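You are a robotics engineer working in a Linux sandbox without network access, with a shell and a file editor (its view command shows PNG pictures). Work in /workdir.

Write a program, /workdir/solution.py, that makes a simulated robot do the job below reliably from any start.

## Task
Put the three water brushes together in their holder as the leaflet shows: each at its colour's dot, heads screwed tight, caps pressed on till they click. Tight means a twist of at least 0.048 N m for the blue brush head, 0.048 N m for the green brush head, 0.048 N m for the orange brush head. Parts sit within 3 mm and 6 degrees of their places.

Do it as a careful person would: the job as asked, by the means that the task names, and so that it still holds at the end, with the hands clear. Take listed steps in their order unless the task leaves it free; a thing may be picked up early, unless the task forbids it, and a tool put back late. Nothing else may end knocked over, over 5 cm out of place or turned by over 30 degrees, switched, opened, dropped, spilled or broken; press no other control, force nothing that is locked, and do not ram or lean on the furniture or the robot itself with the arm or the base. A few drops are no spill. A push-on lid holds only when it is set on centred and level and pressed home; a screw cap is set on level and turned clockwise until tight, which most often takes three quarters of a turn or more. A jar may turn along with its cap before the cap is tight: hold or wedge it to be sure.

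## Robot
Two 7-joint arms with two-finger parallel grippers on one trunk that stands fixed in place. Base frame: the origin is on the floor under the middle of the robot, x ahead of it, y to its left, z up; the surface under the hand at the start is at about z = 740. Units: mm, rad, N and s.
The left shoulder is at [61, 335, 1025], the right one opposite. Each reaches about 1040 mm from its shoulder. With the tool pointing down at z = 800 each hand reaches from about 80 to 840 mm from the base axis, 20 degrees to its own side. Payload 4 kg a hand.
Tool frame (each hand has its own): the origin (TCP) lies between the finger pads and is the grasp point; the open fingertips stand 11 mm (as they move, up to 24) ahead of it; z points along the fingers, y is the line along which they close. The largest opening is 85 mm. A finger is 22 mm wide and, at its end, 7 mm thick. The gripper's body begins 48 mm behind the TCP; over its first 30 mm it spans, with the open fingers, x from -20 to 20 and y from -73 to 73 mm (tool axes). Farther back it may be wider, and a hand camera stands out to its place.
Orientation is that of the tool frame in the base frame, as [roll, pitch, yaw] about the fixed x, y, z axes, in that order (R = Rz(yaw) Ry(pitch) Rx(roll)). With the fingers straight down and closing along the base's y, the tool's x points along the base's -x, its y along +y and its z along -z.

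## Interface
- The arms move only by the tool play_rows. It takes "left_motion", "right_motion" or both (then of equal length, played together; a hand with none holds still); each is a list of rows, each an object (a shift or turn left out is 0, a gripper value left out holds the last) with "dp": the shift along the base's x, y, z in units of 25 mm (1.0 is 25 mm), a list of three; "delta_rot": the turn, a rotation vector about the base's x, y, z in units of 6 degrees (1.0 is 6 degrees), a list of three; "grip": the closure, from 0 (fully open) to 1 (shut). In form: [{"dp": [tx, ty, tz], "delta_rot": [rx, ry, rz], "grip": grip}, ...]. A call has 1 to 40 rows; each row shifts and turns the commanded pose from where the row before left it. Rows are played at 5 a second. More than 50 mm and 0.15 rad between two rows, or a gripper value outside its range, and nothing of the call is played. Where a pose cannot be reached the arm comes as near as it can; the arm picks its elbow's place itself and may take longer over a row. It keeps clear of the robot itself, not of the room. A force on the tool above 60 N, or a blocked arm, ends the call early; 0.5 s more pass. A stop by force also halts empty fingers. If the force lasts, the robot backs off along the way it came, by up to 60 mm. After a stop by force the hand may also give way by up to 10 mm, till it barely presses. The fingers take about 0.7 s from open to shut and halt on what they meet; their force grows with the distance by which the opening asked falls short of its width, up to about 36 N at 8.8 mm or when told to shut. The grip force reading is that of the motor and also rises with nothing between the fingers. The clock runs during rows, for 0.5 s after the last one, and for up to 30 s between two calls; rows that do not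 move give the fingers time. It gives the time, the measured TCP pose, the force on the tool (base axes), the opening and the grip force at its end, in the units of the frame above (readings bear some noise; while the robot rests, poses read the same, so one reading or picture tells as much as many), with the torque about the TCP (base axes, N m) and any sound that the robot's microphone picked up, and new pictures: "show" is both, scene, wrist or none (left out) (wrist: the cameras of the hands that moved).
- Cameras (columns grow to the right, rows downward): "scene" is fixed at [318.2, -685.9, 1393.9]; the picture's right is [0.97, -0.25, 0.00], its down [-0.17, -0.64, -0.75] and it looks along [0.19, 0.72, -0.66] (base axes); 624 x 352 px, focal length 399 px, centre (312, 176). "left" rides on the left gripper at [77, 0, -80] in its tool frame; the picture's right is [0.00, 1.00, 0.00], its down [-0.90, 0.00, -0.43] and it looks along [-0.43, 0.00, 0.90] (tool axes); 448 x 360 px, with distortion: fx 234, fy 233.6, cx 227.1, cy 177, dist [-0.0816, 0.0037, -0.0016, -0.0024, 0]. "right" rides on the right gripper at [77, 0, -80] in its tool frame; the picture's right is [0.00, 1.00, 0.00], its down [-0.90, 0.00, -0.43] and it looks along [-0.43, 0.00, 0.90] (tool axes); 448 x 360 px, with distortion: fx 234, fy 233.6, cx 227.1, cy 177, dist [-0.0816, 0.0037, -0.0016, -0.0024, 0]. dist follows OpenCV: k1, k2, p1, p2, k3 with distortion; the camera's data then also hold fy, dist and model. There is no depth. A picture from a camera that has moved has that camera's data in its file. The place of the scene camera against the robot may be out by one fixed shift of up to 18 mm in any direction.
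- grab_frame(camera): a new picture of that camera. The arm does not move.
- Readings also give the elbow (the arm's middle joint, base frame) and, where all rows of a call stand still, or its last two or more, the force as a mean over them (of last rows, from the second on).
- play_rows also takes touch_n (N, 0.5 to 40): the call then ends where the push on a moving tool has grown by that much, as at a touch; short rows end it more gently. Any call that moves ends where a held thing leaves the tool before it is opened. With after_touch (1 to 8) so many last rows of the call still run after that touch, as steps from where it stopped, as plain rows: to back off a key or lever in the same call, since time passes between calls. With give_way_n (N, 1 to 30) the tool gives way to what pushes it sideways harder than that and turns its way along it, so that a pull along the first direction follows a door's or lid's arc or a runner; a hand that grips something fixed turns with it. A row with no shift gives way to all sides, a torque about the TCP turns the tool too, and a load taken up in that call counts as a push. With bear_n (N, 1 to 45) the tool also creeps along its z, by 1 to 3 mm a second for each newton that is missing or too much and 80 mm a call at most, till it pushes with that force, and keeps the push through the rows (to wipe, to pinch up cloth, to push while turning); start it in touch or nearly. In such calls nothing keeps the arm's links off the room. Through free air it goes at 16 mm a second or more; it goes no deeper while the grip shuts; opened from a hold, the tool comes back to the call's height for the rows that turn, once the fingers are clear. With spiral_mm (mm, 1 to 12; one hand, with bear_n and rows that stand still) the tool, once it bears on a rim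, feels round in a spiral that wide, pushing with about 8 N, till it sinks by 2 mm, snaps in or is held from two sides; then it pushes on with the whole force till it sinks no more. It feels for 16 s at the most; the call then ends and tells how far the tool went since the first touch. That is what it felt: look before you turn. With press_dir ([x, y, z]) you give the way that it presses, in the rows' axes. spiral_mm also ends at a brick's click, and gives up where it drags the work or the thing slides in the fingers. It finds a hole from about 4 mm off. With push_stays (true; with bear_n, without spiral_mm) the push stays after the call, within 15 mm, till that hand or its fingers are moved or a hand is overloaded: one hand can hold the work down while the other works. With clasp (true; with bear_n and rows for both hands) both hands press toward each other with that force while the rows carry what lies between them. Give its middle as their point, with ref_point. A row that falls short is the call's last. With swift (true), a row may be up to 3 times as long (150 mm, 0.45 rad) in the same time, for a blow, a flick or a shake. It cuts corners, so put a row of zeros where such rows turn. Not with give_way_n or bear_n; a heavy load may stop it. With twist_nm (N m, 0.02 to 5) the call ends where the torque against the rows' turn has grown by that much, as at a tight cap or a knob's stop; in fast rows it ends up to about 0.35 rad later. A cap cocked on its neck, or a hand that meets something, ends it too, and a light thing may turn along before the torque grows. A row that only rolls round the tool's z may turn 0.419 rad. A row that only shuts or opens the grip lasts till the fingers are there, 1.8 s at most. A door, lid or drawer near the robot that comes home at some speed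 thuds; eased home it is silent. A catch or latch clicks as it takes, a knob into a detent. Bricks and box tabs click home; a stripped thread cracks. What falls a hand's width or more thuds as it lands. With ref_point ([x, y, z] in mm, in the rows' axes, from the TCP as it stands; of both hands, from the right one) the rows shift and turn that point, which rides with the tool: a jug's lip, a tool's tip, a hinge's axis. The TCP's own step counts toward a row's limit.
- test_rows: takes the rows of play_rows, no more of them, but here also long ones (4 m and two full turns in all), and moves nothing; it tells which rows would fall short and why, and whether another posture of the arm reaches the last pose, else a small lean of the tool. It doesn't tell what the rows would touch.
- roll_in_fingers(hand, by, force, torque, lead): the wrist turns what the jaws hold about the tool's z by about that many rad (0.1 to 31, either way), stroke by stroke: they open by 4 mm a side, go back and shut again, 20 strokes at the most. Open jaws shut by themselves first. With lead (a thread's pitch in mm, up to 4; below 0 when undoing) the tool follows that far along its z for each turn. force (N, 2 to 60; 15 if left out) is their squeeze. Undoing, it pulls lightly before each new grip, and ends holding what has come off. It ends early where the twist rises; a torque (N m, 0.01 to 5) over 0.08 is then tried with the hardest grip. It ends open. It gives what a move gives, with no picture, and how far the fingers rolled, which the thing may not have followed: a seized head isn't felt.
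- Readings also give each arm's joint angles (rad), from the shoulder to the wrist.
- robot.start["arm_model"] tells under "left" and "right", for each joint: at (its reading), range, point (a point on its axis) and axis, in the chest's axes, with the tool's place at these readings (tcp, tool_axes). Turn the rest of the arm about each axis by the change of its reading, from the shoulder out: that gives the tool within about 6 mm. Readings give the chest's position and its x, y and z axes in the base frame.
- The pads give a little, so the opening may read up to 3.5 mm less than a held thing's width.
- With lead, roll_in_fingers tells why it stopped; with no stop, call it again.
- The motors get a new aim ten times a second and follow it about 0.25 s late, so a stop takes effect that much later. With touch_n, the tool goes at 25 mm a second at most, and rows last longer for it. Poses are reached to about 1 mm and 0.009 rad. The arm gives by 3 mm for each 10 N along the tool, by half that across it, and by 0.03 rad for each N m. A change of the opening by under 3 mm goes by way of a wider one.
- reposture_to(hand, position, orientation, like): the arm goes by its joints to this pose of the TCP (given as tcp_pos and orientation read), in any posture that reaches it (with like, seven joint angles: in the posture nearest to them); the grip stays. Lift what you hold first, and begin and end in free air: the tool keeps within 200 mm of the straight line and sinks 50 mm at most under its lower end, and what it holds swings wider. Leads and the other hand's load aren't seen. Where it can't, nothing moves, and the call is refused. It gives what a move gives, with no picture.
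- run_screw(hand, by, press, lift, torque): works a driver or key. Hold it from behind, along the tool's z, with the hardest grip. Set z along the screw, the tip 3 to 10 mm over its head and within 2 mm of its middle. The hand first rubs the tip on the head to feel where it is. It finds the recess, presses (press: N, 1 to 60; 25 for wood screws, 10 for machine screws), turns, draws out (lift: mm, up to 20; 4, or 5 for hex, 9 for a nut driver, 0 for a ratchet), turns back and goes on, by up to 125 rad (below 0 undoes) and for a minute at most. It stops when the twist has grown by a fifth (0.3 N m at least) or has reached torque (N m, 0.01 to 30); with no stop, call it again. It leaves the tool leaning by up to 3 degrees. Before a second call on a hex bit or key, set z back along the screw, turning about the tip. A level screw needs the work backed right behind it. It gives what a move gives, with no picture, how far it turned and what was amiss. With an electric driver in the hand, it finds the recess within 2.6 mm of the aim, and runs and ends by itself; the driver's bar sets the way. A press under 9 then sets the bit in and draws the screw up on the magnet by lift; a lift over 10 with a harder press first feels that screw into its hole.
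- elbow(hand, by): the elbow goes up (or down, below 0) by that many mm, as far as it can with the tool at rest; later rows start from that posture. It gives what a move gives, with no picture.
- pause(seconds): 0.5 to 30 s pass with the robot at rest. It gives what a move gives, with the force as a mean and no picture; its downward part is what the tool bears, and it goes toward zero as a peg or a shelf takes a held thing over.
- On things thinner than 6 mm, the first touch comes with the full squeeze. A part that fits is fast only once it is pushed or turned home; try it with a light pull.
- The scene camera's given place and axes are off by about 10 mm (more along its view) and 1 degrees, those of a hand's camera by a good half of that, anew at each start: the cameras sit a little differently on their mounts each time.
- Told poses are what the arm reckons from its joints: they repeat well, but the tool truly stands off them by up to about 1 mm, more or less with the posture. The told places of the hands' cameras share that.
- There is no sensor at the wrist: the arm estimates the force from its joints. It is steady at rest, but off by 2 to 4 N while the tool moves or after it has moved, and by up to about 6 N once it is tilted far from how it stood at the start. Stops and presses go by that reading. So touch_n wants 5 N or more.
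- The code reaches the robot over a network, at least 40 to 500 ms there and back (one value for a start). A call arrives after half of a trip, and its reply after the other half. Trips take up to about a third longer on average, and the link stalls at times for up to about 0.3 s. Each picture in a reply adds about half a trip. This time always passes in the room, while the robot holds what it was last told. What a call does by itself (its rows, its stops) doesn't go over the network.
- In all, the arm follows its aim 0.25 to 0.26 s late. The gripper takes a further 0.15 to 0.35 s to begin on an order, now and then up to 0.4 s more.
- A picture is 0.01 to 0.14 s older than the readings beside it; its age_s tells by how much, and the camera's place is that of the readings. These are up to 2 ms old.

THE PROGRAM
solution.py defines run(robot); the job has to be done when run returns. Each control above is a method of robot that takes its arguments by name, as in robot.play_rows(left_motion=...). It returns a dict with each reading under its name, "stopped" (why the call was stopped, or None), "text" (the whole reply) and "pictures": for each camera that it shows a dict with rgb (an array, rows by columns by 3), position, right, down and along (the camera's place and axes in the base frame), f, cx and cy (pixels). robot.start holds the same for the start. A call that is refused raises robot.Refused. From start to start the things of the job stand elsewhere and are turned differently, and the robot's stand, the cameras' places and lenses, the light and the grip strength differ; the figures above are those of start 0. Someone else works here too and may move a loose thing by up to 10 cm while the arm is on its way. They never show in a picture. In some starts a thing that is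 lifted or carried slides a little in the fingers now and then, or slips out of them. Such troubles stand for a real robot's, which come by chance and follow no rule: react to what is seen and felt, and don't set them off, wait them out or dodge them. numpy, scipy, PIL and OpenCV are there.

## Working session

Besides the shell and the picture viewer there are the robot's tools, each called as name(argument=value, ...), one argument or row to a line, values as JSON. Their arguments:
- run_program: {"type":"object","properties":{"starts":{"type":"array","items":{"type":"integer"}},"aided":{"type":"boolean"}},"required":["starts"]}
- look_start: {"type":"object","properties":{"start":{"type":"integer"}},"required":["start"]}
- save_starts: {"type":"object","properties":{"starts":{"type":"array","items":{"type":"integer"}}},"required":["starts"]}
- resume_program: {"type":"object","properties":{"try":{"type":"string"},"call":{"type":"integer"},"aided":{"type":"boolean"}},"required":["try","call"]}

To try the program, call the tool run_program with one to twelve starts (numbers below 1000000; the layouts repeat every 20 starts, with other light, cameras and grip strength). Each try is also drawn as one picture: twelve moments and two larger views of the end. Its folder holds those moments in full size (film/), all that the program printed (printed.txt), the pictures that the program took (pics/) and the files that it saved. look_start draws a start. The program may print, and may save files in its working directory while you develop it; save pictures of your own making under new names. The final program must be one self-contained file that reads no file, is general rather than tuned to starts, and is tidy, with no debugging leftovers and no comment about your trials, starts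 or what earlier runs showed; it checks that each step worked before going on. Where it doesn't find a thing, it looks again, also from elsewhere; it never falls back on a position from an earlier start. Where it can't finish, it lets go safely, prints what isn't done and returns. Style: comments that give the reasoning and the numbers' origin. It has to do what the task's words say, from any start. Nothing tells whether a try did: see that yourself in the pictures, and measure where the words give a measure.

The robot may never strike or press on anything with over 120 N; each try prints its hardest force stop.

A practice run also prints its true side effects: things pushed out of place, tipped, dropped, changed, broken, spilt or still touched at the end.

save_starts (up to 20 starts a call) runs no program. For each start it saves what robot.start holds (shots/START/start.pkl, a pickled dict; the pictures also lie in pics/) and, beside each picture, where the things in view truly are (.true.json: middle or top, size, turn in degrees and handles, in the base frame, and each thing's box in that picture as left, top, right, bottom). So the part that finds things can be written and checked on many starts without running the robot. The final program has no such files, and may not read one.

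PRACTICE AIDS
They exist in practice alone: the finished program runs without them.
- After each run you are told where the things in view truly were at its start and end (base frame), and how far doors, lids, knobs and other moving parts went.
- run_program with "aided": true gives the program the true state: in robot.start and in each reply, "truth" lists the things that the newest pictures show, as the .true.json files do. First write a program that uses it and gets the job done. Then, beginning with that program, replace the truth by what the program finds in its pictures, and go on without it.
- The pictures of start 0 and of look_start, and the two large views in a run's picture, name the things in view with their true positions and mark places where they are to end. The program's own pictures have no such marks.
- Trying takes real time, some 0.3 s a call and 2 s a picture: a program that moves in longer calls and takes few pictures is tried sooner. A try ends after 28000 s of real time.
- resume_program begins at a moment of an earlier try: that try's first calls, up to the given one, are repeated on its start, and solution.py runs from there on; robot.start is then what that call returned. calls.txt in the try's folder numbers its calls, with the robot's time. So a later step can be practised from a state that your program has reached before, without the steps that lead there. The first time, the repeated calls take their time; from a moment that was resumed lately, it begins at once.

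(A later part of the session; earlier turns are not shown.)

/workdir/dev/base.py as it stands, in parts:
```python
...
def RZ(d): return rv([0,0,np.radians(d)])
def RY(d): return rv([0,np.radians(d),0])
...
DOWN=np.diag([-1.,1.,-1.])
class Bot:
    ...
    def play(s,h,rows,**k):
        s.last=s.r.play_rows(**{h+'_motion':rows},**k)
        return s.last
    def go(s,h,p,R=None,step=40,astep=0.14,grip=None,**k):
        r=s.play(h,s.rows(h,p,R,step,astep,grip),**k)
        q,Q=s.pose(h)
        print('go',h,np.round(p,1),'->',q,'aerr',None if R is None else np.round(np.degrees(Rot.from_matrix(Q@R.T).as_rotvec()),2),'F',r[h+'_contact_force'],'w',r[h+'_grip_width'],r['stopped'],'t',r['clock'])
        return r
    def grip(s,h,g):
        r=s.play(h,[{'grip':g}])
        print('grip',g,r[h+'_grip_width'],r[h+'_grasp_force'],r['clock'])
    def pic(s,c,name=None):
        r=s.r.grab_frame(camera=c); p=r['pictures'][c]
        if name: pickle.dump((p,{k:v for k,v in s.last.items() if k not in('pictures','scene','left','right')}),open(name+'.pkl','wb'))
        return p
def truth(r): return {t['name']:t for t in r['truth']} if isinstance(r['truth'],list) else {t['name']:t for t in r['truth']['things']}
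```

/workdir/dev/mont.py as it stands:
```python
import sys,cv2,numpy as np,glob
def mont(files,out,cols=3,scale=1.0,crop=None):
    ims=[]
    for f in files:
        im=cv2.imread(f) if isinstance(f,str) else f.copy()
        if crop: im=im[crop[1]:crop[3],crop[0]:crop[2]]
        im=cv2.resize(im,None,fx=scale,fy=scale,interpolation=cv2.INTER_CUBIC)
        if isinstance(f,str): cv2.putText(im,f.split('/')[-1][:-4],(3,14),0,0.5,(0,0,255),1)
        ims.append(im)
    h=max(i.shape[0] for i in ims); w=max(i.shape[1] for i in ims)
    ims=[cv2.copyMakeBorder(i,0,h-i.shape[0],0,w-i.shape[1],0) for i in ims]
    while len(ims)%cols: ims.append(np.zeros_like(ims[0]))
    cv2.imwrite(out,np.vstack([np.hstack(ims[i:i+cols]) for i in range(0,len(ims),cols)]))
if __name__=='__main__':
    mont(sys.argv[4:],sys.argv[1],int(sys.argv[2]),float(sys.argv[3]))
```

View /tmp/a.png

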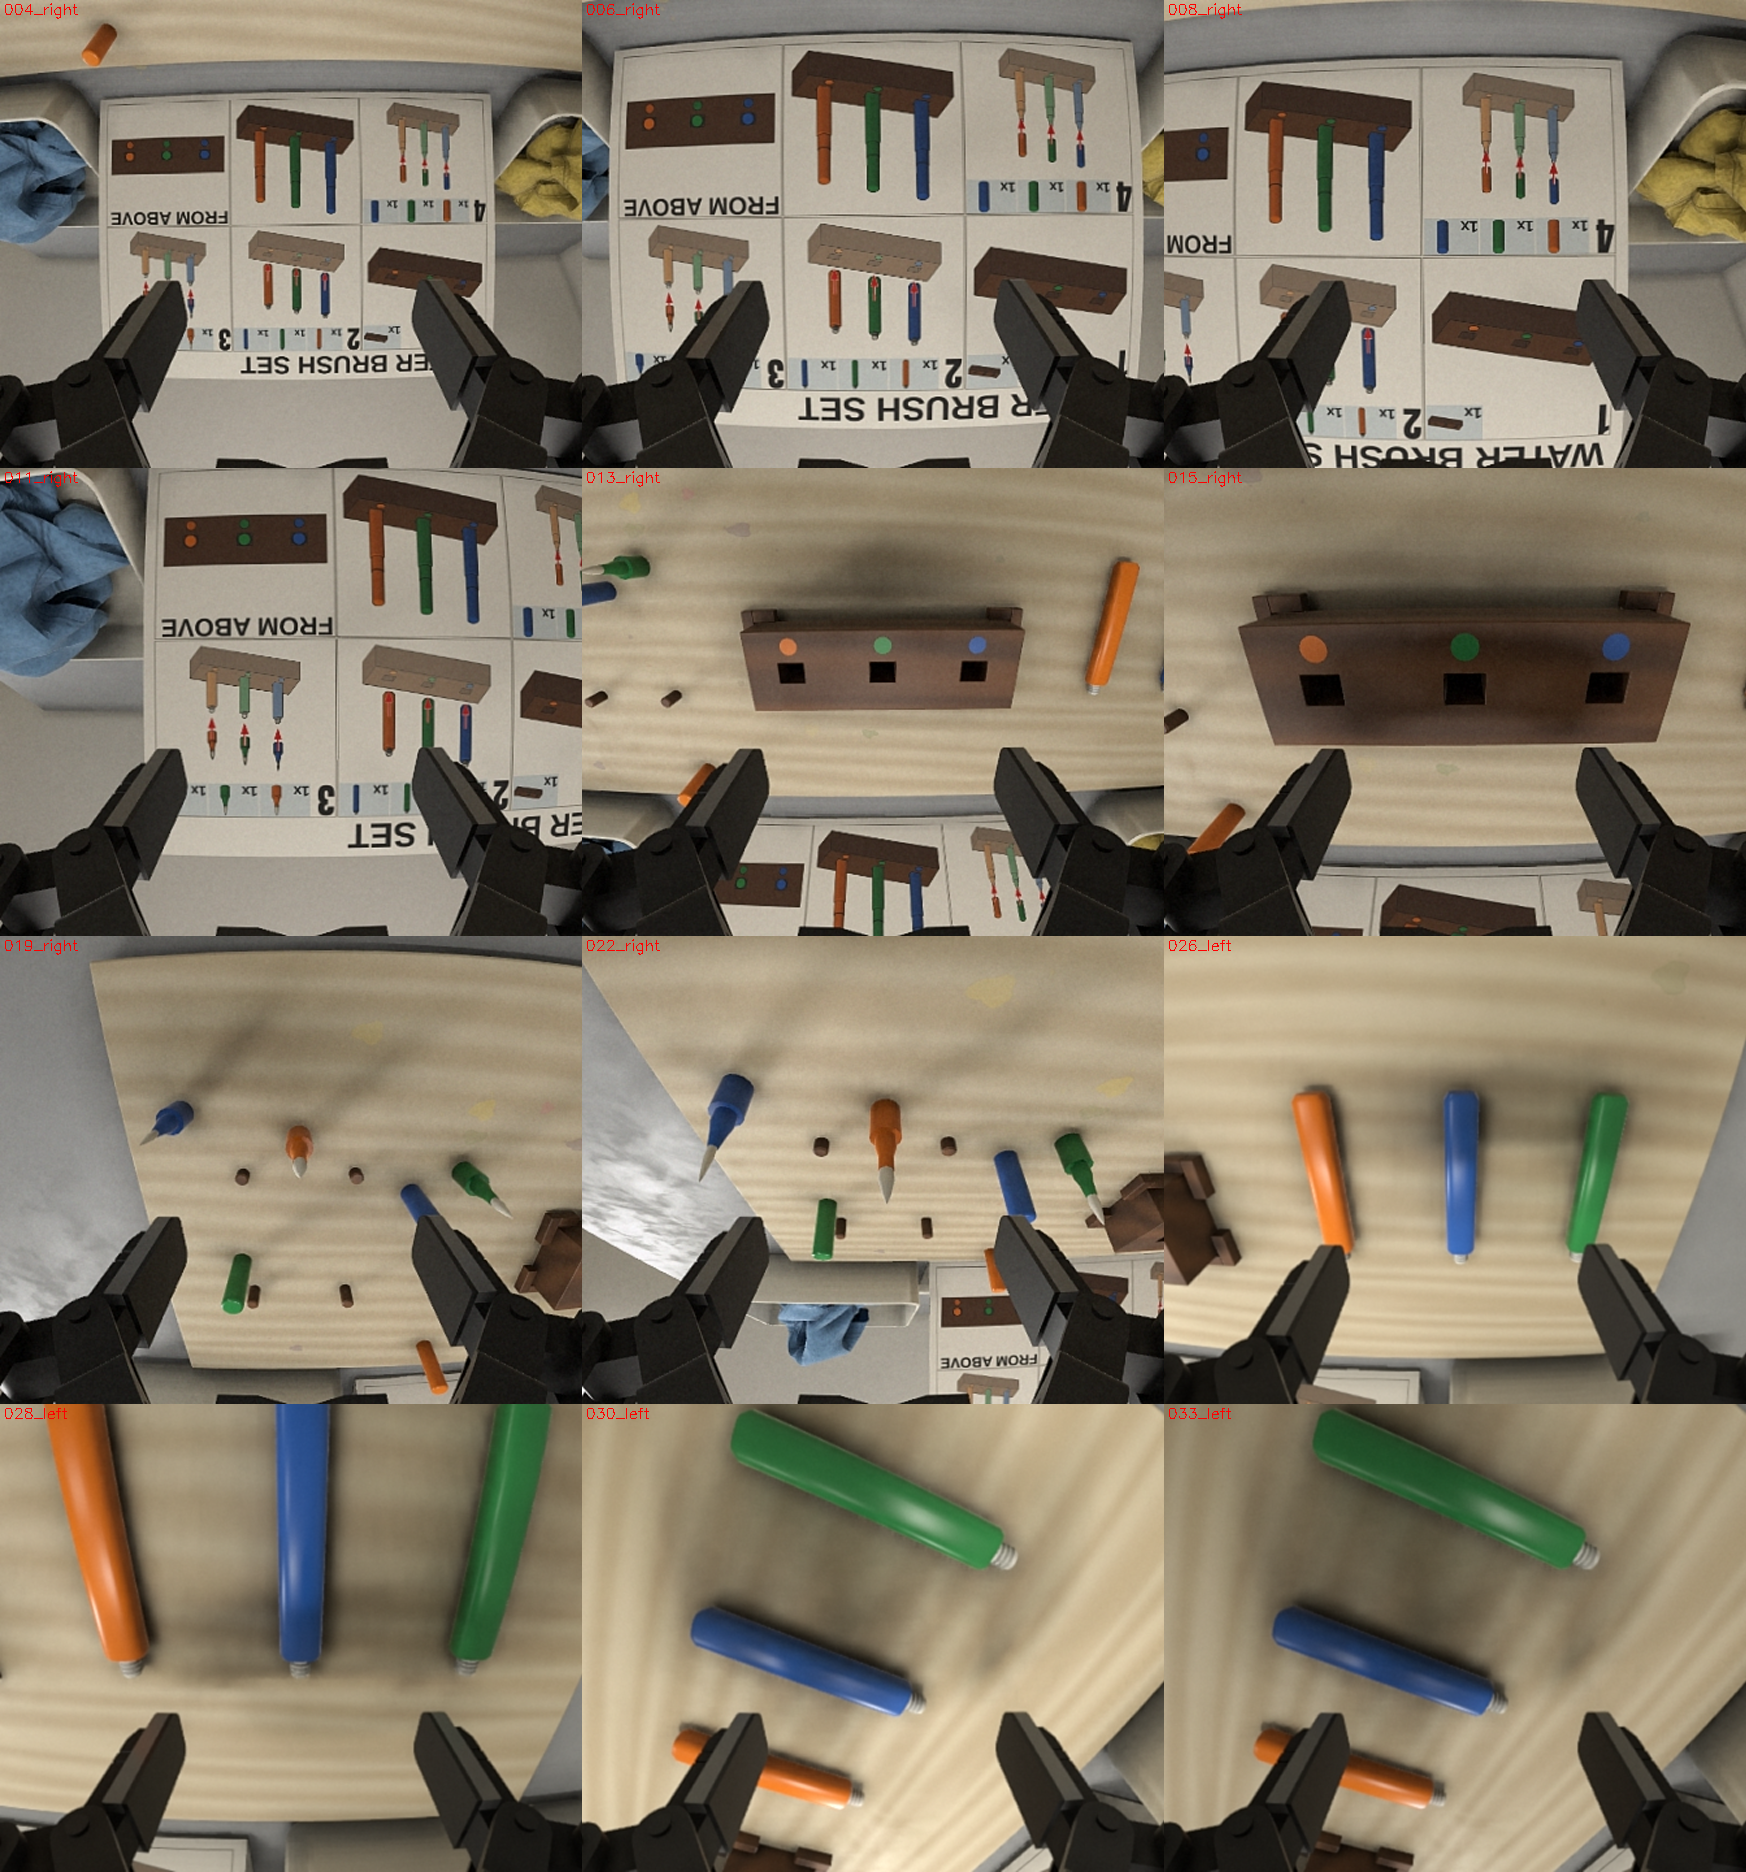

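```bash
cd /workdir; cat > dev/e2.py <<'EOF'
def run(robot):
    b=Bot(robot); T=truth(robot.start)
    H=np.array(T['brush holder']['centre'])
    b.go('right',[H[0],H[1]-200,950],DOWN)
    b.go('left',[500,200,900],DOWN)
    def show(tag): print(tag,b.last['left_tcp_pos'],b.last['left_orientation'],b.last['left_contact_force'],b.last['clock'])
    for i in range(3):
        b.play('left',[{}]); show('zero')
    b.last=robot.pause(seconds=2); show('pause')
    for i in range(6):
        b.play('left',[{'dp':[0.3/25,0,0]}]); show('x+.3')
    for i in range(4):
        b.play('left',[{'dp':[-0.3/25,0,0]}]); show('x-.3')
    for i in range(3):
        b.play('left',[{'dp':[0,1,0]}]*2); show('y+50')
        b.play('left',[{'dp':[0,-1,0]}]*2); show('y-50')
    for i in range(2):
        b.play('left',[{'dp':[0,1,0]}]*2+[{}]*3); show('y+50 s')
        b.play('left',[{'dp':[0,-1,0]}]*2+[{}]*3); show('y-50 s')
    c=np.array(T['orange brush barrel']['centre'])
    R=RY(45)@DOWN
    b.go('left',[c[0]+25,c[1],850],R,grip=0.55); b.pic('left')
    g=np.array([c[0]+25,c[1],785])
    b.go('left',g+[0,0,10],R); b.pic('left')
    b.go('left',g,R); b.pic('left')
    b.grip('left',1.0); b.pic('left')
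    b.go('left',g+[0,0,120],R); b.pic('left')
    R2=RY(-45)@DOWN
    b.go('left',[H[0]-20,H[1]-60,900],R2); p=b.pic('left')
    r=robot.grab_frame(camera='scene'); print(truth(r)['orange brush barrel'])
    b.go('right',[H[0],H[1]-170,850],RZ(90)@RY(-30)@DOWN); b.pic('right')
    print(b.last['text'])
EOF
cat dev/base.py dev/e2.py > solution.py
```

```text
(no output)
```

run_program(
  starts=[0],
  aided=true,
)

```text
start 0: the program ran to its end; ended at 45 s after 41 calls; force stops 0; side effects: none; picture: runs/003_start0/film.png
truly, at the start (base frame, mm): blue brush barrel middle [514.0, 210.0, 764.0], turned -90.0 degrees; green brush barrel middle [514.0, 280.0, 764.0], turned -90.0 degrees; orange brush barrel middle [514.0, 140.0, 764.0], turned -90.0 degrees; blue brush head middle [425.0, -373.0, 784.0], turned 124.0 degrees; blue brush cap middle [480.0, -232.0, 779.0], turned -74.0 degrees; green brush head middle [465.0, -200.0, 784.0], turned -90.0 degrees; green brush cap middle [536.0, -347.0, 779.0], turned 142.0 degrees; orange brush head middle [441.0, -305.0, 784.0], turned 77.0 degrees; orange brush cap middle [642.0, -192.0, 779.0], turned 71.0 degrees; brush holder middle [535.0, -30.0, 775.0], turned -90.0 degrees; drawing board middle [510.0, -30.0, 757.0], turned -90.0 degrees
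truly, at the end (base frame, mm): blue brush barrel middle [522.0, 169.0, 764.0], turned -90.0 degrees; green brush barrel middle [523.0, 239.0, 764.0], turned -90.0 degrees; orange brush barrel middle [502.0, 50.0, 764.0], turned -23.0 degrees; blue brush cap middle [482.0, -273.0, 779.0], turned -74.0 degrees; green brush head middle [467.0, -241.0, 784.0], turned -91.0 degrees; orange brush head middle [442.0, -346.0, 784.0], turned 76.0 degrees; orange brush cap middle [644.0, -233.0, 779.0], turned 70.0 degrees; brush holder middle [541.0, -71.0, 779.0], turned -92.0 degrees; drawing board middle [514.0, -72.0, 757.0], turned -91.0 degrees; water brush leaflet middle [813.0, -35.0, 873.0], turned -90.0 degrees; washing basket middle [795.0, -380.0, 770.0], turned -90.0 degrees; blue painting shirt middle [801.0, -391.0, 778.0], its own corners (two of the hem, then the upper outer ends) [[778.0, -420.0, 745.0], [788.0, -362.0, 745.0], [769.0, -296.0, 745.0], [844.0, -441.0, 745.0]], the middle of its top edge [805.0, -356.0, 804.0], 18% lying open
 900.0] [3.138, 0.002, -3.14] [2.5, 0.0, 0.1] 19.3
y+50 [500.0, 250.0, 899.7] [-3.14, 0.001, -3.142] [1.1, 0.4, 0.1] 20.3
y-50 [500.7, 199.9, 900.1] [3.14, 0.002, -3.138] [1.6, -0.2, -0.2] 21.4
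y+50 [500.2, 249.8, 899.8] [-3.14, 0.002, -3.14] [1.5, -0.3, -0.4] 22.4
y-50 [500.8, 199.4, 900.3] [3.138, 0.002, -3.14] [0.6, 0.5, 0.4] 23.4
y+50 s [500.3, 249.1, 899.8] [3.141, 0.002, -3.14] [2.4, -0.8, -0.1] 25.1
y-50 s [500.3, 199.6, 900.0] [3.141, 0.002, -3.14] [1.3, -0.7, 1.8] 26.7
y+50 s [499.9, 249.5, 899.8] [3.141, 0.002, -3.14] [0.3, -1.3, 0.6] 28.3
y-50 s [500.3, 199.5, 899.4] [3.141, 0.002, -3.14] [0.7, 0.7, -0.4] 30.0
go left [539. 140. 850.] -> [535.5 143.7 853.5] aerr [-0.15 -2.89  0.05] F [0.3, -0.8, -1.2] w 37.8 None t 31.9
go left [539. 140. 795.] -> [536.4 141.9 814.3] aerr [-0.23 -1.23  0.02] F [0.8, -0.6, 0.4] w 37.8 None t 33.2
go left [539. 140. 785.] -> [540.2 141.  786.4] aerr [-0.15 -0.88  0.11] F [0.2, 0.1, 0.5] w 37.8 None t 34.6
grip 1.0 16.0 35.7 36.4
go left [539. 140. 905.] -> [540.3 140.9 786.6] aerr [-0.15 -0.88  0.11] F [0.3, 0.1, 0.6] w 16.0 None t 37.4
go left [515. -90. 900.] -> [507.3 -97.3 898. ] aerr [-0.88  1.   -1.07] F [4.3, -0.8, 0.8] w 0.0 stopped in row 12 (left hand): the held thing left the tool; the commanded pose is now the measured one t 41.1
{'name': 'orange brush barrel', 'centre': [502.0, 50.0, 764.0], 'size': [16.0, 13.0, 99.0], 'yaw': -23.0, 'tilt': 90, 'foot_top_z': [758.0, 771.0]}
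go right [ 535. -200.  850.] -> [ 534.9 -208.8  877.4] aerr [ -6.57   6.25 -24.02] F [-2.6, -1.2, 1.0] w 85.0 None t 44.8
clock: 44.8
left_tcp_pos: [507.9, -97.7, 897.8]
left_orientation: [-3.122, 0.768, 3.136]
left_contact_force: [3.9, -0.4, 1.6]
left_ft_torque: [0.08, 0.74, -0.28]
left_grip_width: 0.0
left_grasp_force: 28.9
left_joint angles: [1.449, 0.749, 0.613, 1.721, 0.635, 0.408, 1.55]
left_elbow: [102.0, 44.0, 1331.1]
right_tcp_pos: [534.9, -208.8, 877.4]
right_orientation: [3.053, 0.388, -2.03]
right_contact_force: [-2.6, -1.2, 1.0]
right_ft_torque: [0.15, -0.25, -0.17]
right_grip_width: 85.0
right_grasp_force: 0.0
right_joint angles: [-0.51, 1.74, -2.239, 1.763, 1.564, 1.862, 3.065]
right_elbow: [415.0, -547.1, 959.0]
right hand out of reach, approached as far as the arm can: row 10 (row 10: joint 7 at its end (1 is at the shoulder); short by 9.0 mm and 0.14 rad)
right joints allow a turn about the tool's z of: [6.109, 0.0]
chest position: [0.1, 0.0, 1024.9]
chest axes: [[1.0, 0.0, 0.0], [0.0, 1.0, 0.0], [0.0, 0.0, 1.0]]
```

```bash
cd /workdir; d=$(ls -d runs/* | tail -1); head -50 $d/printed.txt; python3 dev/mont.py /tmp/a.png 4 1 $(ls $d/pics/*.png | grep -v 000_)
```

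```text
go right [ 535. -230.  950.] -> [ 535.  -229.7  949.2] aerr [0.02 0.06 0.21] F [-1.2, -1.4, 0.7] w 85.0 None t 1.8
go left [500 200 900] -> [500.3 199.1 899.8] aerr [-0.09 -0.    0.09] F [1.1, 0.3, 0.5] w 85.0 None t 3.6
zero [500.0, 199.3, 899.6] [3.141, 0.002, -3.14] [1.0, 0.1, 0.2] 4.5
zero [500.0, 199.3, 899.6] [3.141, 0.002, -3.14] [1.1, -0.1, 0.2] 5.3
zero [500.0, 199.3, 899.6] [3.141, 0.002, -3.14] [1.1, 0.0, 0.2] 6.2
pause [500.0, 199.3, 899.6] [3.141, 0.002, -3.14] [0.8, 0.1, 0.2] 8.8
x+.3 [500.0, 199.3, 899.6] [3.141, 0.002, -3.14] [0.9, 0.0, 0.1] 9.6
x+.3 [500.0, 199.3, 899.6] [3.141, 0.002, -3.14] [0.9, 0.1, 0.2] 10.5
x+.3 [501.1, 199.8, 899.8] [3.141, 0.002, -3.14] [0.9, -0.1, 0.2] 11.3
x+.3 [500.6, 199.3, 899.9] [3.141, 0.002, -3.14] [0.8, -0.1, 0.4] 12.1
x+.3 [501.9, 199.0, 900.1] [3.141, 0.002, -3.14] [1.3, -0.6, 1.0] 13.0
x+.3 [501.7, 199.0, 899.8] [3.141, 0.002, -3.14] [0.7, -0.5, 0.9] 13.8
x-.3 [501.7, 199.0, 899.9] [3.141, 0.002, -3.14] [0.5, -0.2, 0.9] 14.6
x-.3 [500.5, 199.5, 899.7] [3.141, 0.002, -3.14] [0.7, -0.4, 0.8] 15.5
x-.3 [500.7, 199.5, 899.8] [3.141, 0.002, -3.14] [0.8, -0.5, 0.9] 16.3
x-.3 [500.6, 199.5, 899.7] [3.141, 0.002, -3.14] [0.8, -0.4, 1.0] 17.2
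y+50 [500.0, 249.7, 899.5] [-3.14, 0.002, 3.142] [-0.1, -1.0, 0.3] 18.2
y-50 [500.4, 199.7, 900.0] [3.138, 0.002, -3.14] [2.5, 0.0, 0.1] 19.3
y+50 [500.0, 250.0, 899.7] [-3.14, 0.001, -3.142] [1.1, 0.4, 0.1] 20.3
y-50 [500.7, 199.9, 900.1] [3.14, 0.002, -3.138] [1.6, -0.2, -0.2] 21.4
y+50 [500.2, 249.8, 899.8] [-3.14, 0.002, -3.14] [1.5, -0.3, -0.4] 22.4
y-50 [500.8, 199.4, 900.3] [3.138, 0.002, -3.14] [0.6, 0.5, 0.4] 23.4
y+50 s [500.3, 249.1, 899.8] [3.141, 0.002, -3.14] [2.4, -0.8, -0.1] 25.1
y-50 s [500.3, 199.6, 900.0] [3.141, 0.002, -3.14] [1.3, -0.7, 1.8] 26.7
y+50 s [499.9, 249.5, 899.8] [3.141, 0.002, -3.14] [0.3, -1.3, 0.6] 28.3
y-50 s [500.3, 199.5, 899.4] [3.141, 0.002, -3.14] [0.7, 0.7, -0.4] 30.0
go left [539. 140. 850.] -> [535.5 143.7 853.5] aerr [-0.15 -2.89  0.05] F [0.3, -0.8, -1.2] w 37.8 None t 31.9
go left [539. 140. 795.] -> [536.4 141.9 814.3] aerr [-0.23 -1.23  0.02] F [0.8, -0.6, 0.4] w 37.8 None t 33.2
go left [539. 140. 785.] -> [540.2 141.  786.4] aerr [-0.15 -0.88  0.11] F [0.2, 0.1, 0.5] w 37.8 None t 34.6
grip 1.0 16.0 35.7 36.4
go left [539. 140. 905.] -> [540.3 140.9 786.6] aerr [-0.15 -0.88  0.11] F [0.3, 0.1, 0.6] w 16.0 None t 37.4
go left [515. -90. 900.] -> [507.3 -97.3 898. ] aerr [-0.88  1.   -1.07] F [4.3, -0.8, 0.8] w 0.0 stopped in row 12 (left hand): the held thing left the tool; the commanded pose is now the measured one t 41.1
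{'name': 'orange brush barrel', 'centre': [502.0, 50.0, 764.0], 'size': [16.0, 13.0, 99.0], 'yaw': -23.0, 'tilt': 90, 'foot_top_z': [758.0, 771.0]}
go right [ 535. -200.  850.] -> [ 534.9 -208.8  877.4] aerr [ -6.57   6.25 -24.02] F [-2.6, -1.2, 1.0] w 85.0 None t 44.8
clock: 44.8
left_tcp_pos: [507.9, -97.7, 897.8]
left_orientation: [-3.122, 0.768, 3.136]
left_contact_force: [3.9, -0.4, 1.6]
left_ft_torque: [0.08, 0.74, -0.28]
left_grip_width: 0.0
left_grasp_force: 28.9
left_joint angles: [1.449, 0.749, 0.613, 1.721, 0.635, 0.408, 1.55]
left_elbow: [102.0, 44.0, 1331.1]
right_tcp_pos: [534.9, -208.8, 877.4]
right_orientation: [3.053, 0.388, -2.03]
right_contact_force: [-2.6, -1.2, 1.0]
right_ft_torque: [0.15, -0.25, -0.17]
right_grip_width: 85.0
right_grasp_force: 0.0
right_joint angles: [-0.51, 1.74, -2.239, 1.763, 1.564, 1.862, 3.065]
```

View /tmp/a.png

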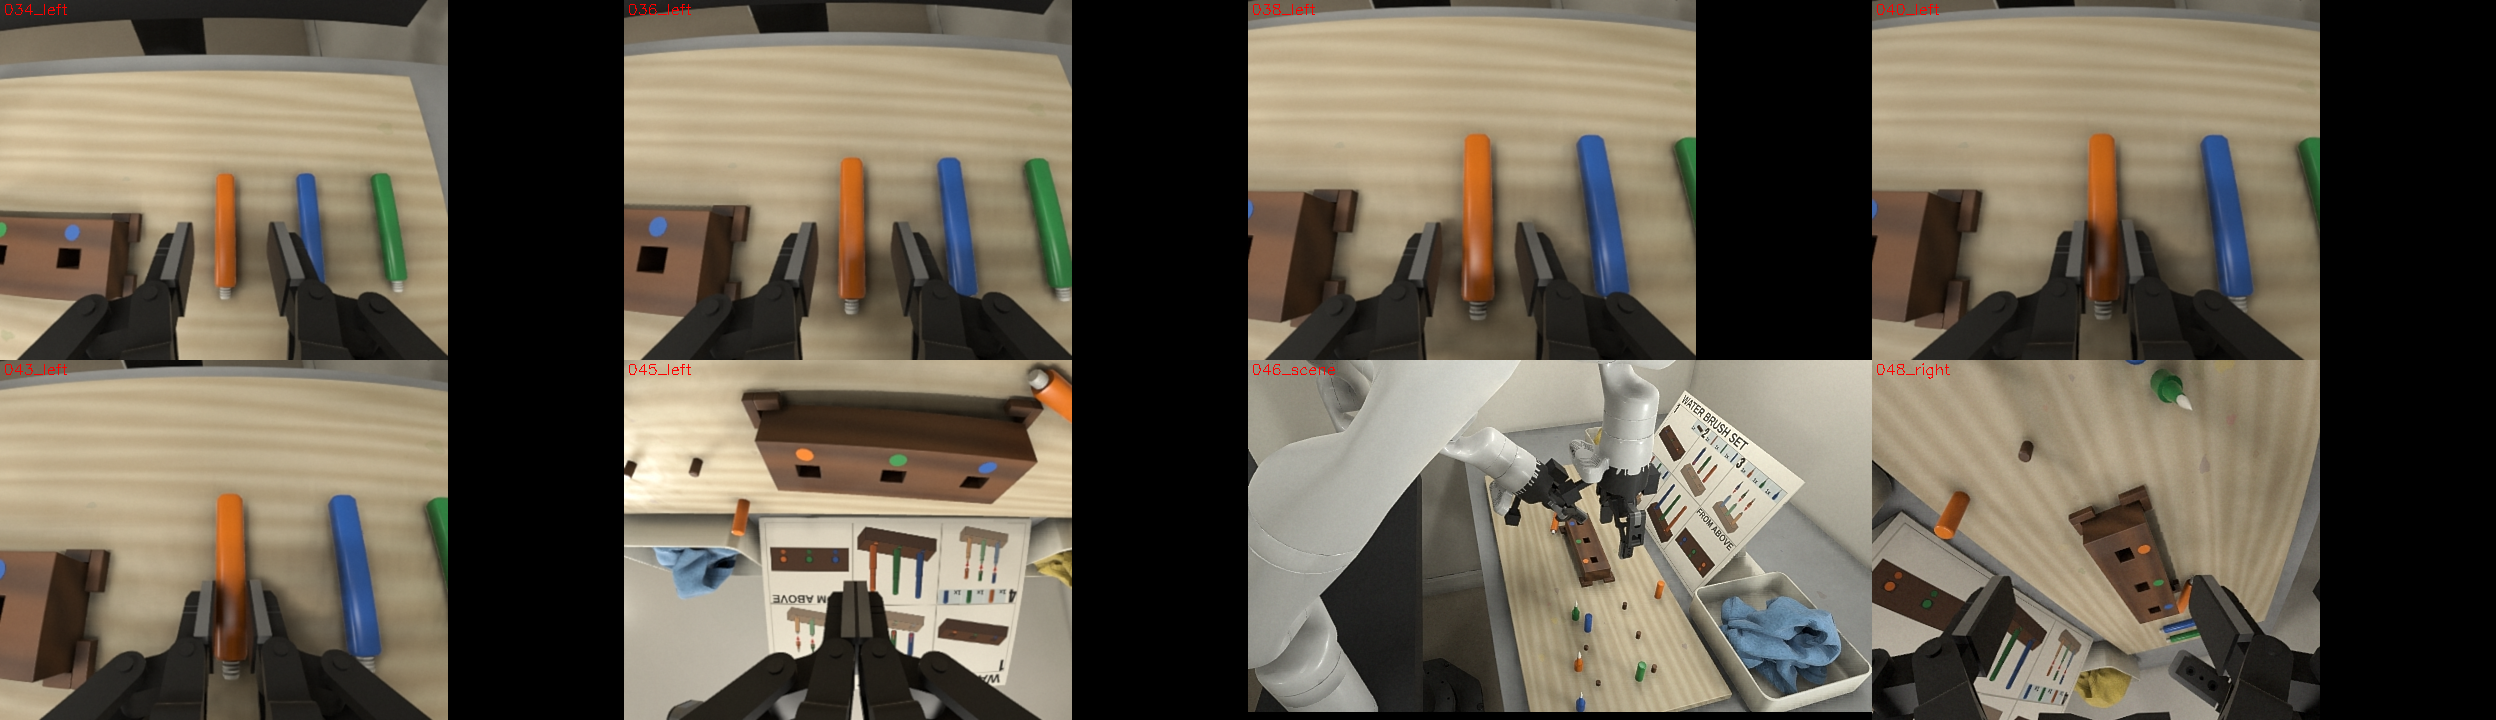

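```bash
cd /workdir; d=$(ls -d runs/* | tail -1); tail -22 $d/calls.txt | cut -c1-400; tail -12 $d/printed.txt; cat $d/pics/043_left.json $d/pics/040_left.json
```

```text
20 21.4 s play_rows
21 22.4 s play_rows
22 23.4 s play_rows
23 25.1 s play_rows
24 26.7 s play_rows
25 28.3 s play_rows
26 30.0 s play_rows
27 31.9 s play_rows
28 32.1 s grab_frame
29 33.2 s play_rows
30 33.3 s grab_frame
31 34.6 s play_rows
32 34.7 s grab_frame
33 36.4 s play_rows
34 36.5 s grab_frame
35 37.4 s play_rows
36 37.5 s grab_frame
37 41.1 s play_rows
38 41.5 s grab_frame
39 41.7 s grab_frame
40 44.8 s play_rows
41 45.0 s grab_frame
right_tcp_pos: [534.9, -208.8, 877.4]
right_orientation: [3.053, 0.388, -2.03]
right_contact_force: [-2.6, -1.2, 1.0]
right_ft_torque: [0.15, -0.25, -0.17]
right_grip_width: 85.0
right_grasp_force: 0.0
right_joint angles: [-0.51, 1.74, -2.239, 1.763, 1.564, 1.862, 3.065]
right_elbow: [415.0, -547.1, 959.0]
right hand out of reach, approached as far as the arm can: row 10 (row 10: joint 7 at its end (1 is at the shoulder); short by 9.0 mm and 0.14 rad)
right joints allow a turn about the tool's z of: [6.109, 0.0]
chest position: [0.1, 0.0, 1024.9]
chest axes: [[1.0, 0.0, 0.0], [0.0, 1.0, 0.0], [0.0, 0.0, 1.0]]
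{"position": [540.2, 141.9, 896.4], "right": [-0.002, 1.0, -0.0035], "down": [0.9481, 0.0008, -0.3181], "along": [-0.3181, -0.004, -0.9481], "f": 234.0, "cx": 227.1, "cy": 177.0, "fy": 233.6, "dist": [-0.0816, 0.0037, -0.0016, -0.0024, 0], "model": "radial", "age_s": 0.056}{"position": [540.2, 141.9, 896.4], "right": [-0.002, 1.0, -0.0035], "down": [0.9481, 0.0008, -0.3181], "along": [-0.3181, -0.004, -0.9481], "f": 234.0, "cx": 227.1, "cy": 177.0, "fy": 233.6, "dist": [-0.0816, 0.0037, -0.0016, -0.0024, 0], "model": "radial", "age_s": 0.029}
```

```bash
cd /workdir; cat > dev/base.py <<'EOF'
import numpy as np, cv2, pickle
from scipy.spatial.transform import Rotation as Rot

def rv(v): return Rot.from_rotvec(np.asarray(v,float)).as_matrix()
def RZ(d): return rv([0,0,np.radians(d)])
def RY(d): return rv([0,np.radians(d),0])
def RX(d): return rv([np.radians(d),0,0])
DOWN=np.diag([-1.,1.,-1.])
STD=('clock','left_','right_','chest')
class Bot:
    def __init__(s,robot):
        s.r=robot; s.last=robot.start; s.n=0
        s.cmd={h:s.pose(h) for h in('left','right')}
    def pose(s,h):
        return np.array(s.last[h+'_tcp_pos'],float), Rot.from_euler('xyz',s.last[h+'_orientation']).as_matrix()
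    def rows(s,h,p,R=None,step=40,astep=0.14,grip=None,n=None):
        p0,R0=s.cmd[h]
        if R is None: R=R0
        d=np.asarray(p,float)-p0; w=Rot.from_matrix(R@R0.T).as_rotvec()
        if n is None: n=max(1,int(np.ceil(max(np.linalg.norm(d)/step,np.linalg.norm(w)/astep))))
        row={'dp':list(d/n/25),'delta_rot':list(w/n/np.radians(6))}
        if grip is not None: row['grip']=grip
        return [dict(row) for _ in range(n)]
    def took(s,h,r,tag='',sync=False):
        s.last=r
        ex=[l for l in r['text'].split('\n') if not l.startswith(STD)]
        q,Q=s.pose(h); p,R=s.cmd[h]
        ae=np.degrees(Rot.from_matrix(Q@R.T).as_rotvec())
        print(tag,h,np.round(p,1),'->',q,'ae',np.round(ae,1),'F',r[h+'_contact_force'],'T',r[h+'_ft_torque'],'w',r[h+'_grip_width'],r[h+'_grasp_force'],'t',r['clock'],*(['\n    !!']+ex if ex else []))
        if sync or r['stopped'] or 'out of reach' in r['text']: s.cmd[h]=s.pose(h)
        return r
    def play(s,h,rows,tag='play',**k):
        p,R=s.cmd[h]
        for w in rows:
            p=p+25*np.array(w.get('dp',[0,0,0])); R=rv(np.radians(6)*np.array(w.get('delta_rot',[0,0,0])))@R
        s.cmd[h]=(p,R)
        return s.took(h,s.r.play_rows(**{h+'_motion':rows},**k),tag,sync='bear_n' in k or 'give_way_n' in k)
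    def go(s,h,p,R=None,step=40,astep=0.14,grip=None,tail=0,**k):
        return s.play(h,s.rows(h,p,R,step,astep,grip)+[{}]*tail,'go',**k)
    def fine(s,h,p,tol=0.35):
        for i in range(5):
            e=np.asarray(p)-s.pose(h)[0]
            if np.linalg.norm(e[:2])<tol: break
            s.go(h,s.cmd[h][0]+e*0.7,tail=1)
    def grip(s,h,g): return s.play(h,[{'grip':g}],'grip')
    def pic(s,c,name=None):
        r=s.r.grab_frame(camera=c); p=r['pictures'][c]
        s.n+=1
        p={k:v for k,v in p.items()}; p['cam']=c; p['name']=name
        if c!='scene': p['tcp'],p['R']=s.pose(c); p['width']=s.last[c+'_grip_width']
        p['truth']=r.get('truth')
        pickle.dump(p,open('p%03d_%s.pkl'%(s.n,name or c),'wb'))
        if 'truth' in r: s.T=truth(r)
        return p
    def tell(s,name,cam='scene'):
        s.pic(cam); t=s.T.get(name)
        print('   TRUE',name,t and (t['centre'],t['yaw'],t['tilt'],t['foot_top_z']))
        return t
def truth(r): return {t['name']:t for t in r['truth']} if isinstance(r['truth'],list) else {t['name']:t for t in r['truth']['things']}
EOF
cat > dev/e3.py <<'EOF'
def run(robot):
    b=Bot(robot); T=truth(robot.start)
    H=np.array(T['brush holder']['centre'])
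    b.go('right',[H[0],H[1]-250,1000],DOWN)
    for col,dy in (('orange',-60),('green',0),('blue',60)):
        c=np.array(T[col+' brush barrel']['centre'])
        R=RY(50)@DOWN
        g=np.array([c[0]+25,c[1],758+1.5+23.9])
        b.go('left',g+[0,0,90],R,grip=0.55)
        b.go('left',g+[0,0,10],R); b.go('left',g,R,tail=1)
        p0,R0=b.pose('left')
        b.grip('left',1.0); b.pic('left')
        foot=R0.T@(c+[-49.5,0,0.5]-p0); foot[1]=0
        b.go('left',g+[0,0,110],R)
        R2=RY(-90)@R0
        hole=np.array([H[0],H[1]+dy,792])
        b.go('left',hole+[0,90,40]-R2@foot,R2)
        b.go('left',hole+[0,0,40]-R2@foot,R2)
        b.go('left',hole+[0,0,5]-R2@foot,R2,tail=1);  b.pic('left'); b.tell(col+' brush barrel')
        b.go('left',hole+[0,0,-35]-R2@foot,R2,step=4,touch_n=8)
        b.tell(col+' brush barrel')
        b.grip('left',0.6)
        p=b.cmd['left'][0]
        b.go('left',p+[-40,0,40]); b.pic('left')
        b.go('left',p+[-40,0,120])
        b.tell(col+' brush barrel')
    b.go('left',[400,350,1000],DOWN)
    for dx,dz,yaw in ((0,950,0),(20,900,0),(0,920,60),(0,920,-90)):
        b.go('right',[H[0]+dx,H[1],dz],RZ(-yaw if yaw<0 else -0)@DOWN if False else RZ(0)@DOWN); b.pic('right')
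EOF
cat dev/base.py dev/e3.py > solution.py
```

```text
(no output)
```

run_program(
  starts=[18],
  aided=true,
)

```text
start 18: the program ran to its end; ended at 82 s after 64 calls; force stops 0; side effects: none; picture: runs/004_start18/film.png
truly, at the start (base frame, mm): blue brush barrel middle [414.0, 210.0, 764.0], turned -90.0 degrees; green brush barrel middle [414.0, 280.0, 764.0], turned -90.0 degrees; orange brush barrel middle [414.0, 140.0, 764.0], turned -90.0 degrees; blue brush head middle [332.0, -393.0, 784.0], turned -104.0 degrees; blue brush cap middle [494.0, -281.0, 779.0], turned -54.0 degrees; green brush head middle [332.0, -136.0, 784.0], turned 111.0 degrees; green brush cap middle [389.0, -301.0, 779.0], turned -99.0 degrees; orange brush head middle [345.0, -219.0, 784.0], turned -36.0 degrees; orange brush cap middle [437.0, -162.0, 779.0], turned 144.0 degrees; brush holder middle [435.0, -30.0, 775.0], turned -90.0 degrees; drawing board middle [410.0, -30.0, 757.0], turned -90.0 degrees; water brush leaflet middle [703.0, -30.0, 873.0], turned -93.0 degrees; blue painting shirt middle [701.0, -391.0, 778.0], its own corners (two of the hem, then the upper outer ends) [[678.0, -421.0, 745.0], [688.0, -362.0, 745.0], [669.0, -296.0, 745.0], [744.0, -441.0, 745.0]], the middle of its top edge [705.0, -356.0, 804.0], 18% lying open; washing basket middle [695.0, -380.0, 770.0], turned -90.0 degrees
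truly, at the end (base frame, mm): blue brush barrel middle [435.0, 31.0, 815.0], turned -90.0 degrees; green brush barrel middle [435.0, -29.0, 815.0], turned -90.0 degrees; orange brush barrel middle [434.0, -90.0, 815.0], turned -90.0 degrees; blue brush head middle [332.0, -393.0, 784.0], turned -104.0 degrees; blue brush cap middle [494.0, -281.0, 779.0], turned -54.0 degrees; green brush head middle [332.0, -136.0, 784.0], turned 111.0 degrees; green brush cap middle [389.0, -301.0, 779.0], turned -99.0 degrees; orange brush head middle [345.0, -219.0, 784.0], turned -36.0 degrees; orange brush cap middle [437.0, -162.0, 779.0], turned 144.0 degrees; brush holder middle [435.0, -29.0, 775.0], turned -90.0 degrees; drawing board middle [410.0, -30.0, 757.0], turned -90.0 degrees; water brush leaflet middle [703.0, -30.0, 873.0], turned -93.0 degrees; yellow painting shirt middle [689.0, 331.0, 778.0], its own corners (two of the hem, then the upper outer ends) [[712.0, 361.0, 745.0], [702.0, 303.0, 745.0], [721.0, 237.0, 745.0], [646.0, 382.0, 745.0]], the middle of its top edge [685.0, 296.0, 804.0], 17% lying open; washing basket middle [695.0, 320.0, 770.0], turned -90.0 degrees
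 15.9 36.4 t 61.3 
    !! left joints allow a turn about the tool's z of: [2.094, -4.712]
go left [416.7  30.  871.9] -> [416.8  30.9 871. ] ae [ 0.  -0.2  0. ] F [-0.3, -0.7, -0.4] T [-0.05, -0.13, -0.15] w 15.9 37.1 t 62.5 
    !! left joints allow a turn about the tool's z of: [2.269, -3.142]
   TRUE blue brush barrel ([435.0, 31.0, 847.0], -90.0, 0, [797.0, 896.0])
go left [416.7  30.  831.9] -> [416.8  30.7 840.1] ae [ 0.  -0.2  0. ] F [-2.6, 0.0, 2.1] T [-0.22, -0.2, -0.24] w 15.9 36.9 t 66.0 
    !! left joints allow a turn about the tool's z of: [2.443, -3.491] stopped in row 10 (left hand): the force on the tool changed by as much as was asked; the commanded pose now lies on the row's line, as far along as the tool got
   TRUE blue brush barrel ([435.0, 31.0, 816.0], -90.0, 1, [766.0, 865.0])
grip left [416.8  30.7 840.1] -> [416.8  30.7 840.1] ae [0. 0. 0.] F [-2.3, 0.8, 0.8] T [-0.28, -0.23, -0.29] w 33.7 0.0 t 67.7 
    !! left joints allow a turn about the tool's z of: [2.443, -3.491]
go left [376.8  30.7 880.1] -> [376.5  30.7 880.1] ae [-0.1  0.  -0.1] F [0.8, -0.1, 0.0] T [-0.19, 0.21, -0.25] w 33.7 0.0 t 68.9 
    !! left joints allow a turn about the tool's z of: [2.269, -3.316]
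go left [376.8  30.7 960.1] -> [376.6  30.8 960.5] ae [-0.1  0.1 -0.1] F [-1.3, 1.2, -0.7] T [-0.34, -0.22, -0.49] w 33.7 0.0 t 70.4 
    !! left joints allow a turn about the tool's z of: [1.92, -5.585]
   TRUE blue brush barrel ([435.0, 31.0, 815.0], -90.0, 0, [766.0, 865.0])
go left [ 400.  350. 1000.] -> [400.2 350.  999.3] ae [-0.4  0.  -0.3] F [-0.3, 0.2, 1.4] T [-0.13, -0.16, -0.2] w 33.7 0.0 t 75.0 
    !! left joints allow a turn about the tool's z of: [0.0, -6.283]
go right [435. -30. 950.] -> [434.7 -29.8 949.8] ae [-0.3  0.1 -0.1] F [-0.3, -0.3, 1.5] T [0.16, -0.03, -0.08] w 85.1 0.2 t 77.2 
    !! right joints allow a turn about the tool's z of: [6.283, -1.571]
go right [455. -30. 900.] -> [454.6 -30.  899.6] ae [-0.1  0.1 -0. ] F [-0.7, -0.4, 1.2] T [0.04, 0.09, -0.23] w 85.1 0.0 t 78.7 
    !! right joints allow a turn about the tool's z of: [6.283, -1.396]
go right [435. -30. 920.] -> [434.2 -30.5 920.9] ae [ 0.  -0.2 -0.1] F [-0.2, 1.2, 0.3] T [-0.11, -0.02, 0.04] w 85.1 0.1 t 80.0 
    !! right joints allow a turn about the tool's z of: [6.283, -1.571]
go right [435. -30. 920.] -> [434.3 -30.2 920.6] ae [-0. -0.  0.] F [0.0, 1.0, 0.2] T [-0.08, -0.06, 0.0] w 85.1 0.0 t 81.3 
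    !! right joints allow a turn about the tool's z of: [6.283, -1.571]
```

```bash
cd /workdir; d=$(ls -d runs/* | tail -1); head -48 $d/printed.txt | cut -c1-260; python3 dev/mont.py /tmp/a.png 4 0.9 $(ls $d/pics/*.png | grep -v 000_ | grep -v scene)
```

```text
go right [ 435. -280. 1000.] -> [ 434.5 -280.3  999.6] ae [-0.1 -0.   0. ] F [0.1, 1.1, 0.3] T [-0.23, -0.05, 0.09] w 85.1 0.0 t 1.1 
    !! right joints allow a turn about the tool's z of: [6.109, -1.222]
go left [439.  140.  873.4] -> [439.4 140.  873.8] ae [-0.2 -0.   0. ] F [-1.0, 1.1, 2.9] T [-0.12, -0.56, -0.1] w 38.1 0.1 t 3.2 
    !! left joints allow a turn about the tool's z of: [0.873, -6.109]
go left [439.  140.  793.4] -> [439.2 139.9 792.4] ae [-0.   0.1 -0.1] F [-1.0, 1.1, -0.7] T [-0.37, -0.13, -0.06] w 38.1 0.0 t 4.3 
    !! left joints allow a turn about the tool's z of: [0.873, -6.283]
go left [439.  140.  783.4] -> [438.5 139.7 783.2] ae [-0.  -0.  -0.1] F [-0.1, 1.0, 1.0] T [-0.23, -0.26, -0.04] w 38.1 0.1 t 5.5 
    !! left joints allow a turn about the tool's z of: [0.873, -6.283]
grip left [439.  140.  783.4] -> [439.2 139.8 782.8] ae [-0.  -0.  -0.1] F [-1.9, 1.0, 0.5] T [-0.14, -0.35, -0.07] w 15.9 37.0 t 7.0 
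    !! left joints allow a turn about the tool's z of: [0.873, -6.283]
go left [439.  140.  893.4] -> [439.2 140.6 893.8] ae [-0.  -0.1 -0.1] F [-0.5, 3.6, -1.1] T [-0.45, -0.19, 0.13] w 15.9 36.6 t 8.7 
    !! left joints allow a turn about the tool's z of: [0.873, -6.109]
go left [ 4.163e+02 -1.000e-01  9.060e+02] -> [ 4.159e+02 -8.000e-01  9.063e+02] ae [-0.3  0.  -0.3] F [-1.7, -0.4, 0.6] T [-0.07, -0.2, -0.25] w 15.9 36.9 t 12.4 
    !! left joints allow a turn about the tool's z of: [2.094, -2.094]
go left [416.3 -90.1 906. ] -> [415.7 -91.1 906.1] ae [-0.3  0.  -0.2] F [-0.3, -0.6, 0.2] T [-0.09, 0.1, -0.05] w 15.9 36.4 t 13.9 
    !! left joints allow a turn about the tool's z of: [1.92, -1.396]
go left [416.3 -90.1 871. ] -> [416.2 -89.9 870.8] ae [-0.3  0.  -0.2] F [-1.9, 1.4, -1.1] T [-0.22, -0.27, -0.43] w 15.9 36.5 t 15.1 
    !! left joints allow a turn about the tool's z of: [2.094, -1.047]
   TRUE orange brush barrel ([434.0, -90.0, 847.0], -90.0, 0, [797.0, 896.0])
go left [416.3 -90.1 831. ] -> [417.1 -91.  840.1] ae [-0.3  0.  -0.2] F [-1.3, 1.1, 1.6] T [-0.23, -0.19, -0.29] w 15.9 37.5 t 18.6 
    !! left joints allow a turn about the tool's z of: [2.094, -0.873] stopped in row 10 (left hand): the force on the tool changed by as much as was asked; the commanded pose now lies on the row's line, as far along as the tool got
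   TRUE orange brush barrel ([435.0, -91.0, 816.0], -90.0, 1, [766.0, 865.0])
grip left [417.1 -91.  840.1] -> [415.8 -91.3 840. ] ae [0. 0. 0.] F [-0.2, -0.7, 0.6] T [0.03, -0.03, -0.17] w 33.7 0.0 t 20.4 
    !! left joints allow a turn about the tool's z of: [2.094, -0.873]
go left [377.1 -91.  880.1] -> [376.1 -90.2 880.4] ae [-0.   0.  -0.1] F [-1.4, 0.1, 1.1] T [-0.18, -0.13, -0.36] w 33.7 0.1 t 21.5 
    !! left joints allow a turn about the tool's z of: [2.094, -0.873]
go left [377.1 -91.  960.1] -> [376.  -90.6 960. ] ae [-0.  -0.  -0.1] F [-3.1, 0.8, -1.4] T [-0.22, -0.52, -0.3] w 33.7 0.0 t 23.1 
    !! left joints allow a turn about the tool's z of: [1.92, -2.094]
   TRUE orange brush barrel ([434.0, -91.0, 815.0], -90.0, 0, [766.0, 865.0])
go left [439.  280.  873.4] -> [438.6 280.5 873.4] ae [-0.1 -0.1 -0. ] F [0.8, 3.9, 1.1] T [-0.57, -0.34, 0.18] w 38.9 0.1 t 26.9 
    !! left joints allow a turn about the tool's z of: [0.698, -6.283]
go left [439.  280.  793.4] -> [439.1 280.2 793.7] ae [ 0.1  0.1 -0.1] F [0.4, 0.7, -0.1] T [-0.28, -0.17, -0.14] w 38.9 0.1 t 28.1 
    !! left joints allow a turn about the tool's z of: [0.698, -6.283]
go left [439.  280.  783.4] -> [438.6 280.5 783.8] ae [ 0.1  0.  -0. ] F [-0.5, 0.9, 0.4] T [-0.09, -0.29, -0.19] w 38.9 0.0 t 29.2 
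    !! left joints allow a turn about the tool's z of: [0.698, -6.283]
grip left [439.  280.  783.4] -> [438.6 280.5 784. ] ae [ 0.1 -0.1 -0. ] F [0.1, 0.9, 0.7] T [-0.11, -0.23, -0.19] w 15.9 37.3 t 30.7 
    !! left joints allow a turn about the tool's z of: [0.698, -6.283]
go left [439.  280.  893.4] -> [438.6 280.1 894.1] ae [-0.  -0.1  0. ] F [-2.0, 1.5, -1.9] T [-0.2, -0.2, -0.19] w 15.9 36.7 t 32.4 
    !! left joints allow a turn about the tool's z of: [0.524, -6.283]
go left [415.7  59.9 906.1] -> [415.3  60.6 906.7] ae [ 0.4 -0.   0.3] F [-1.3, 0.7, -0.2] T [-0.11, -0.15, -0.25] w 15.9 36.7 t 36.1 
    !! left joints allow a turn about the tool's z of: [2.094, -4.189]
go left [415.7 -30.1 906.1] -> [415.8 -29.6 906.5] ae [0.2 0.1 0.1] F [-0.8, -0.2, -0.1] T [-0.2, -0.02, -0.22] w 15.9 37.3 t 37.6 
    !! left joints allow a turn about the tool's z of: [2.094, -2.269]
go left [415.7 -30.1 871.1] -> [416.1 -28.9 871.8] ae [0.3 0.1 0.2] F [-0.8, 0.4, 1.2] T [-0.11, 0.0, -0.11] w 15.9 36.8 t 38.7 
    !! left joints allow a turn about the tool's z of: [2.094, -1.571]
   TRUE green brush barrel ([435.0, -29.0, 847.0], -90.0, 0, [798.0, 897.0])
go left [415.7 -30.1 831.1] -> [415.9 -29.5 839.7] ae [0.3 0.1 0.2] F [-2.1, 0.2, 1.2] T [-0.14, -0.23, -0.18] w 15.9 36.9 t 42.3 
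    !! left joints allow a turn about the tool's z of: [2.269, -1.047] stopped in row 10 (left hand): the force on the tool changed by as much as was asked; the commanded pose now lies on the row's line, as far along as the tool got
```

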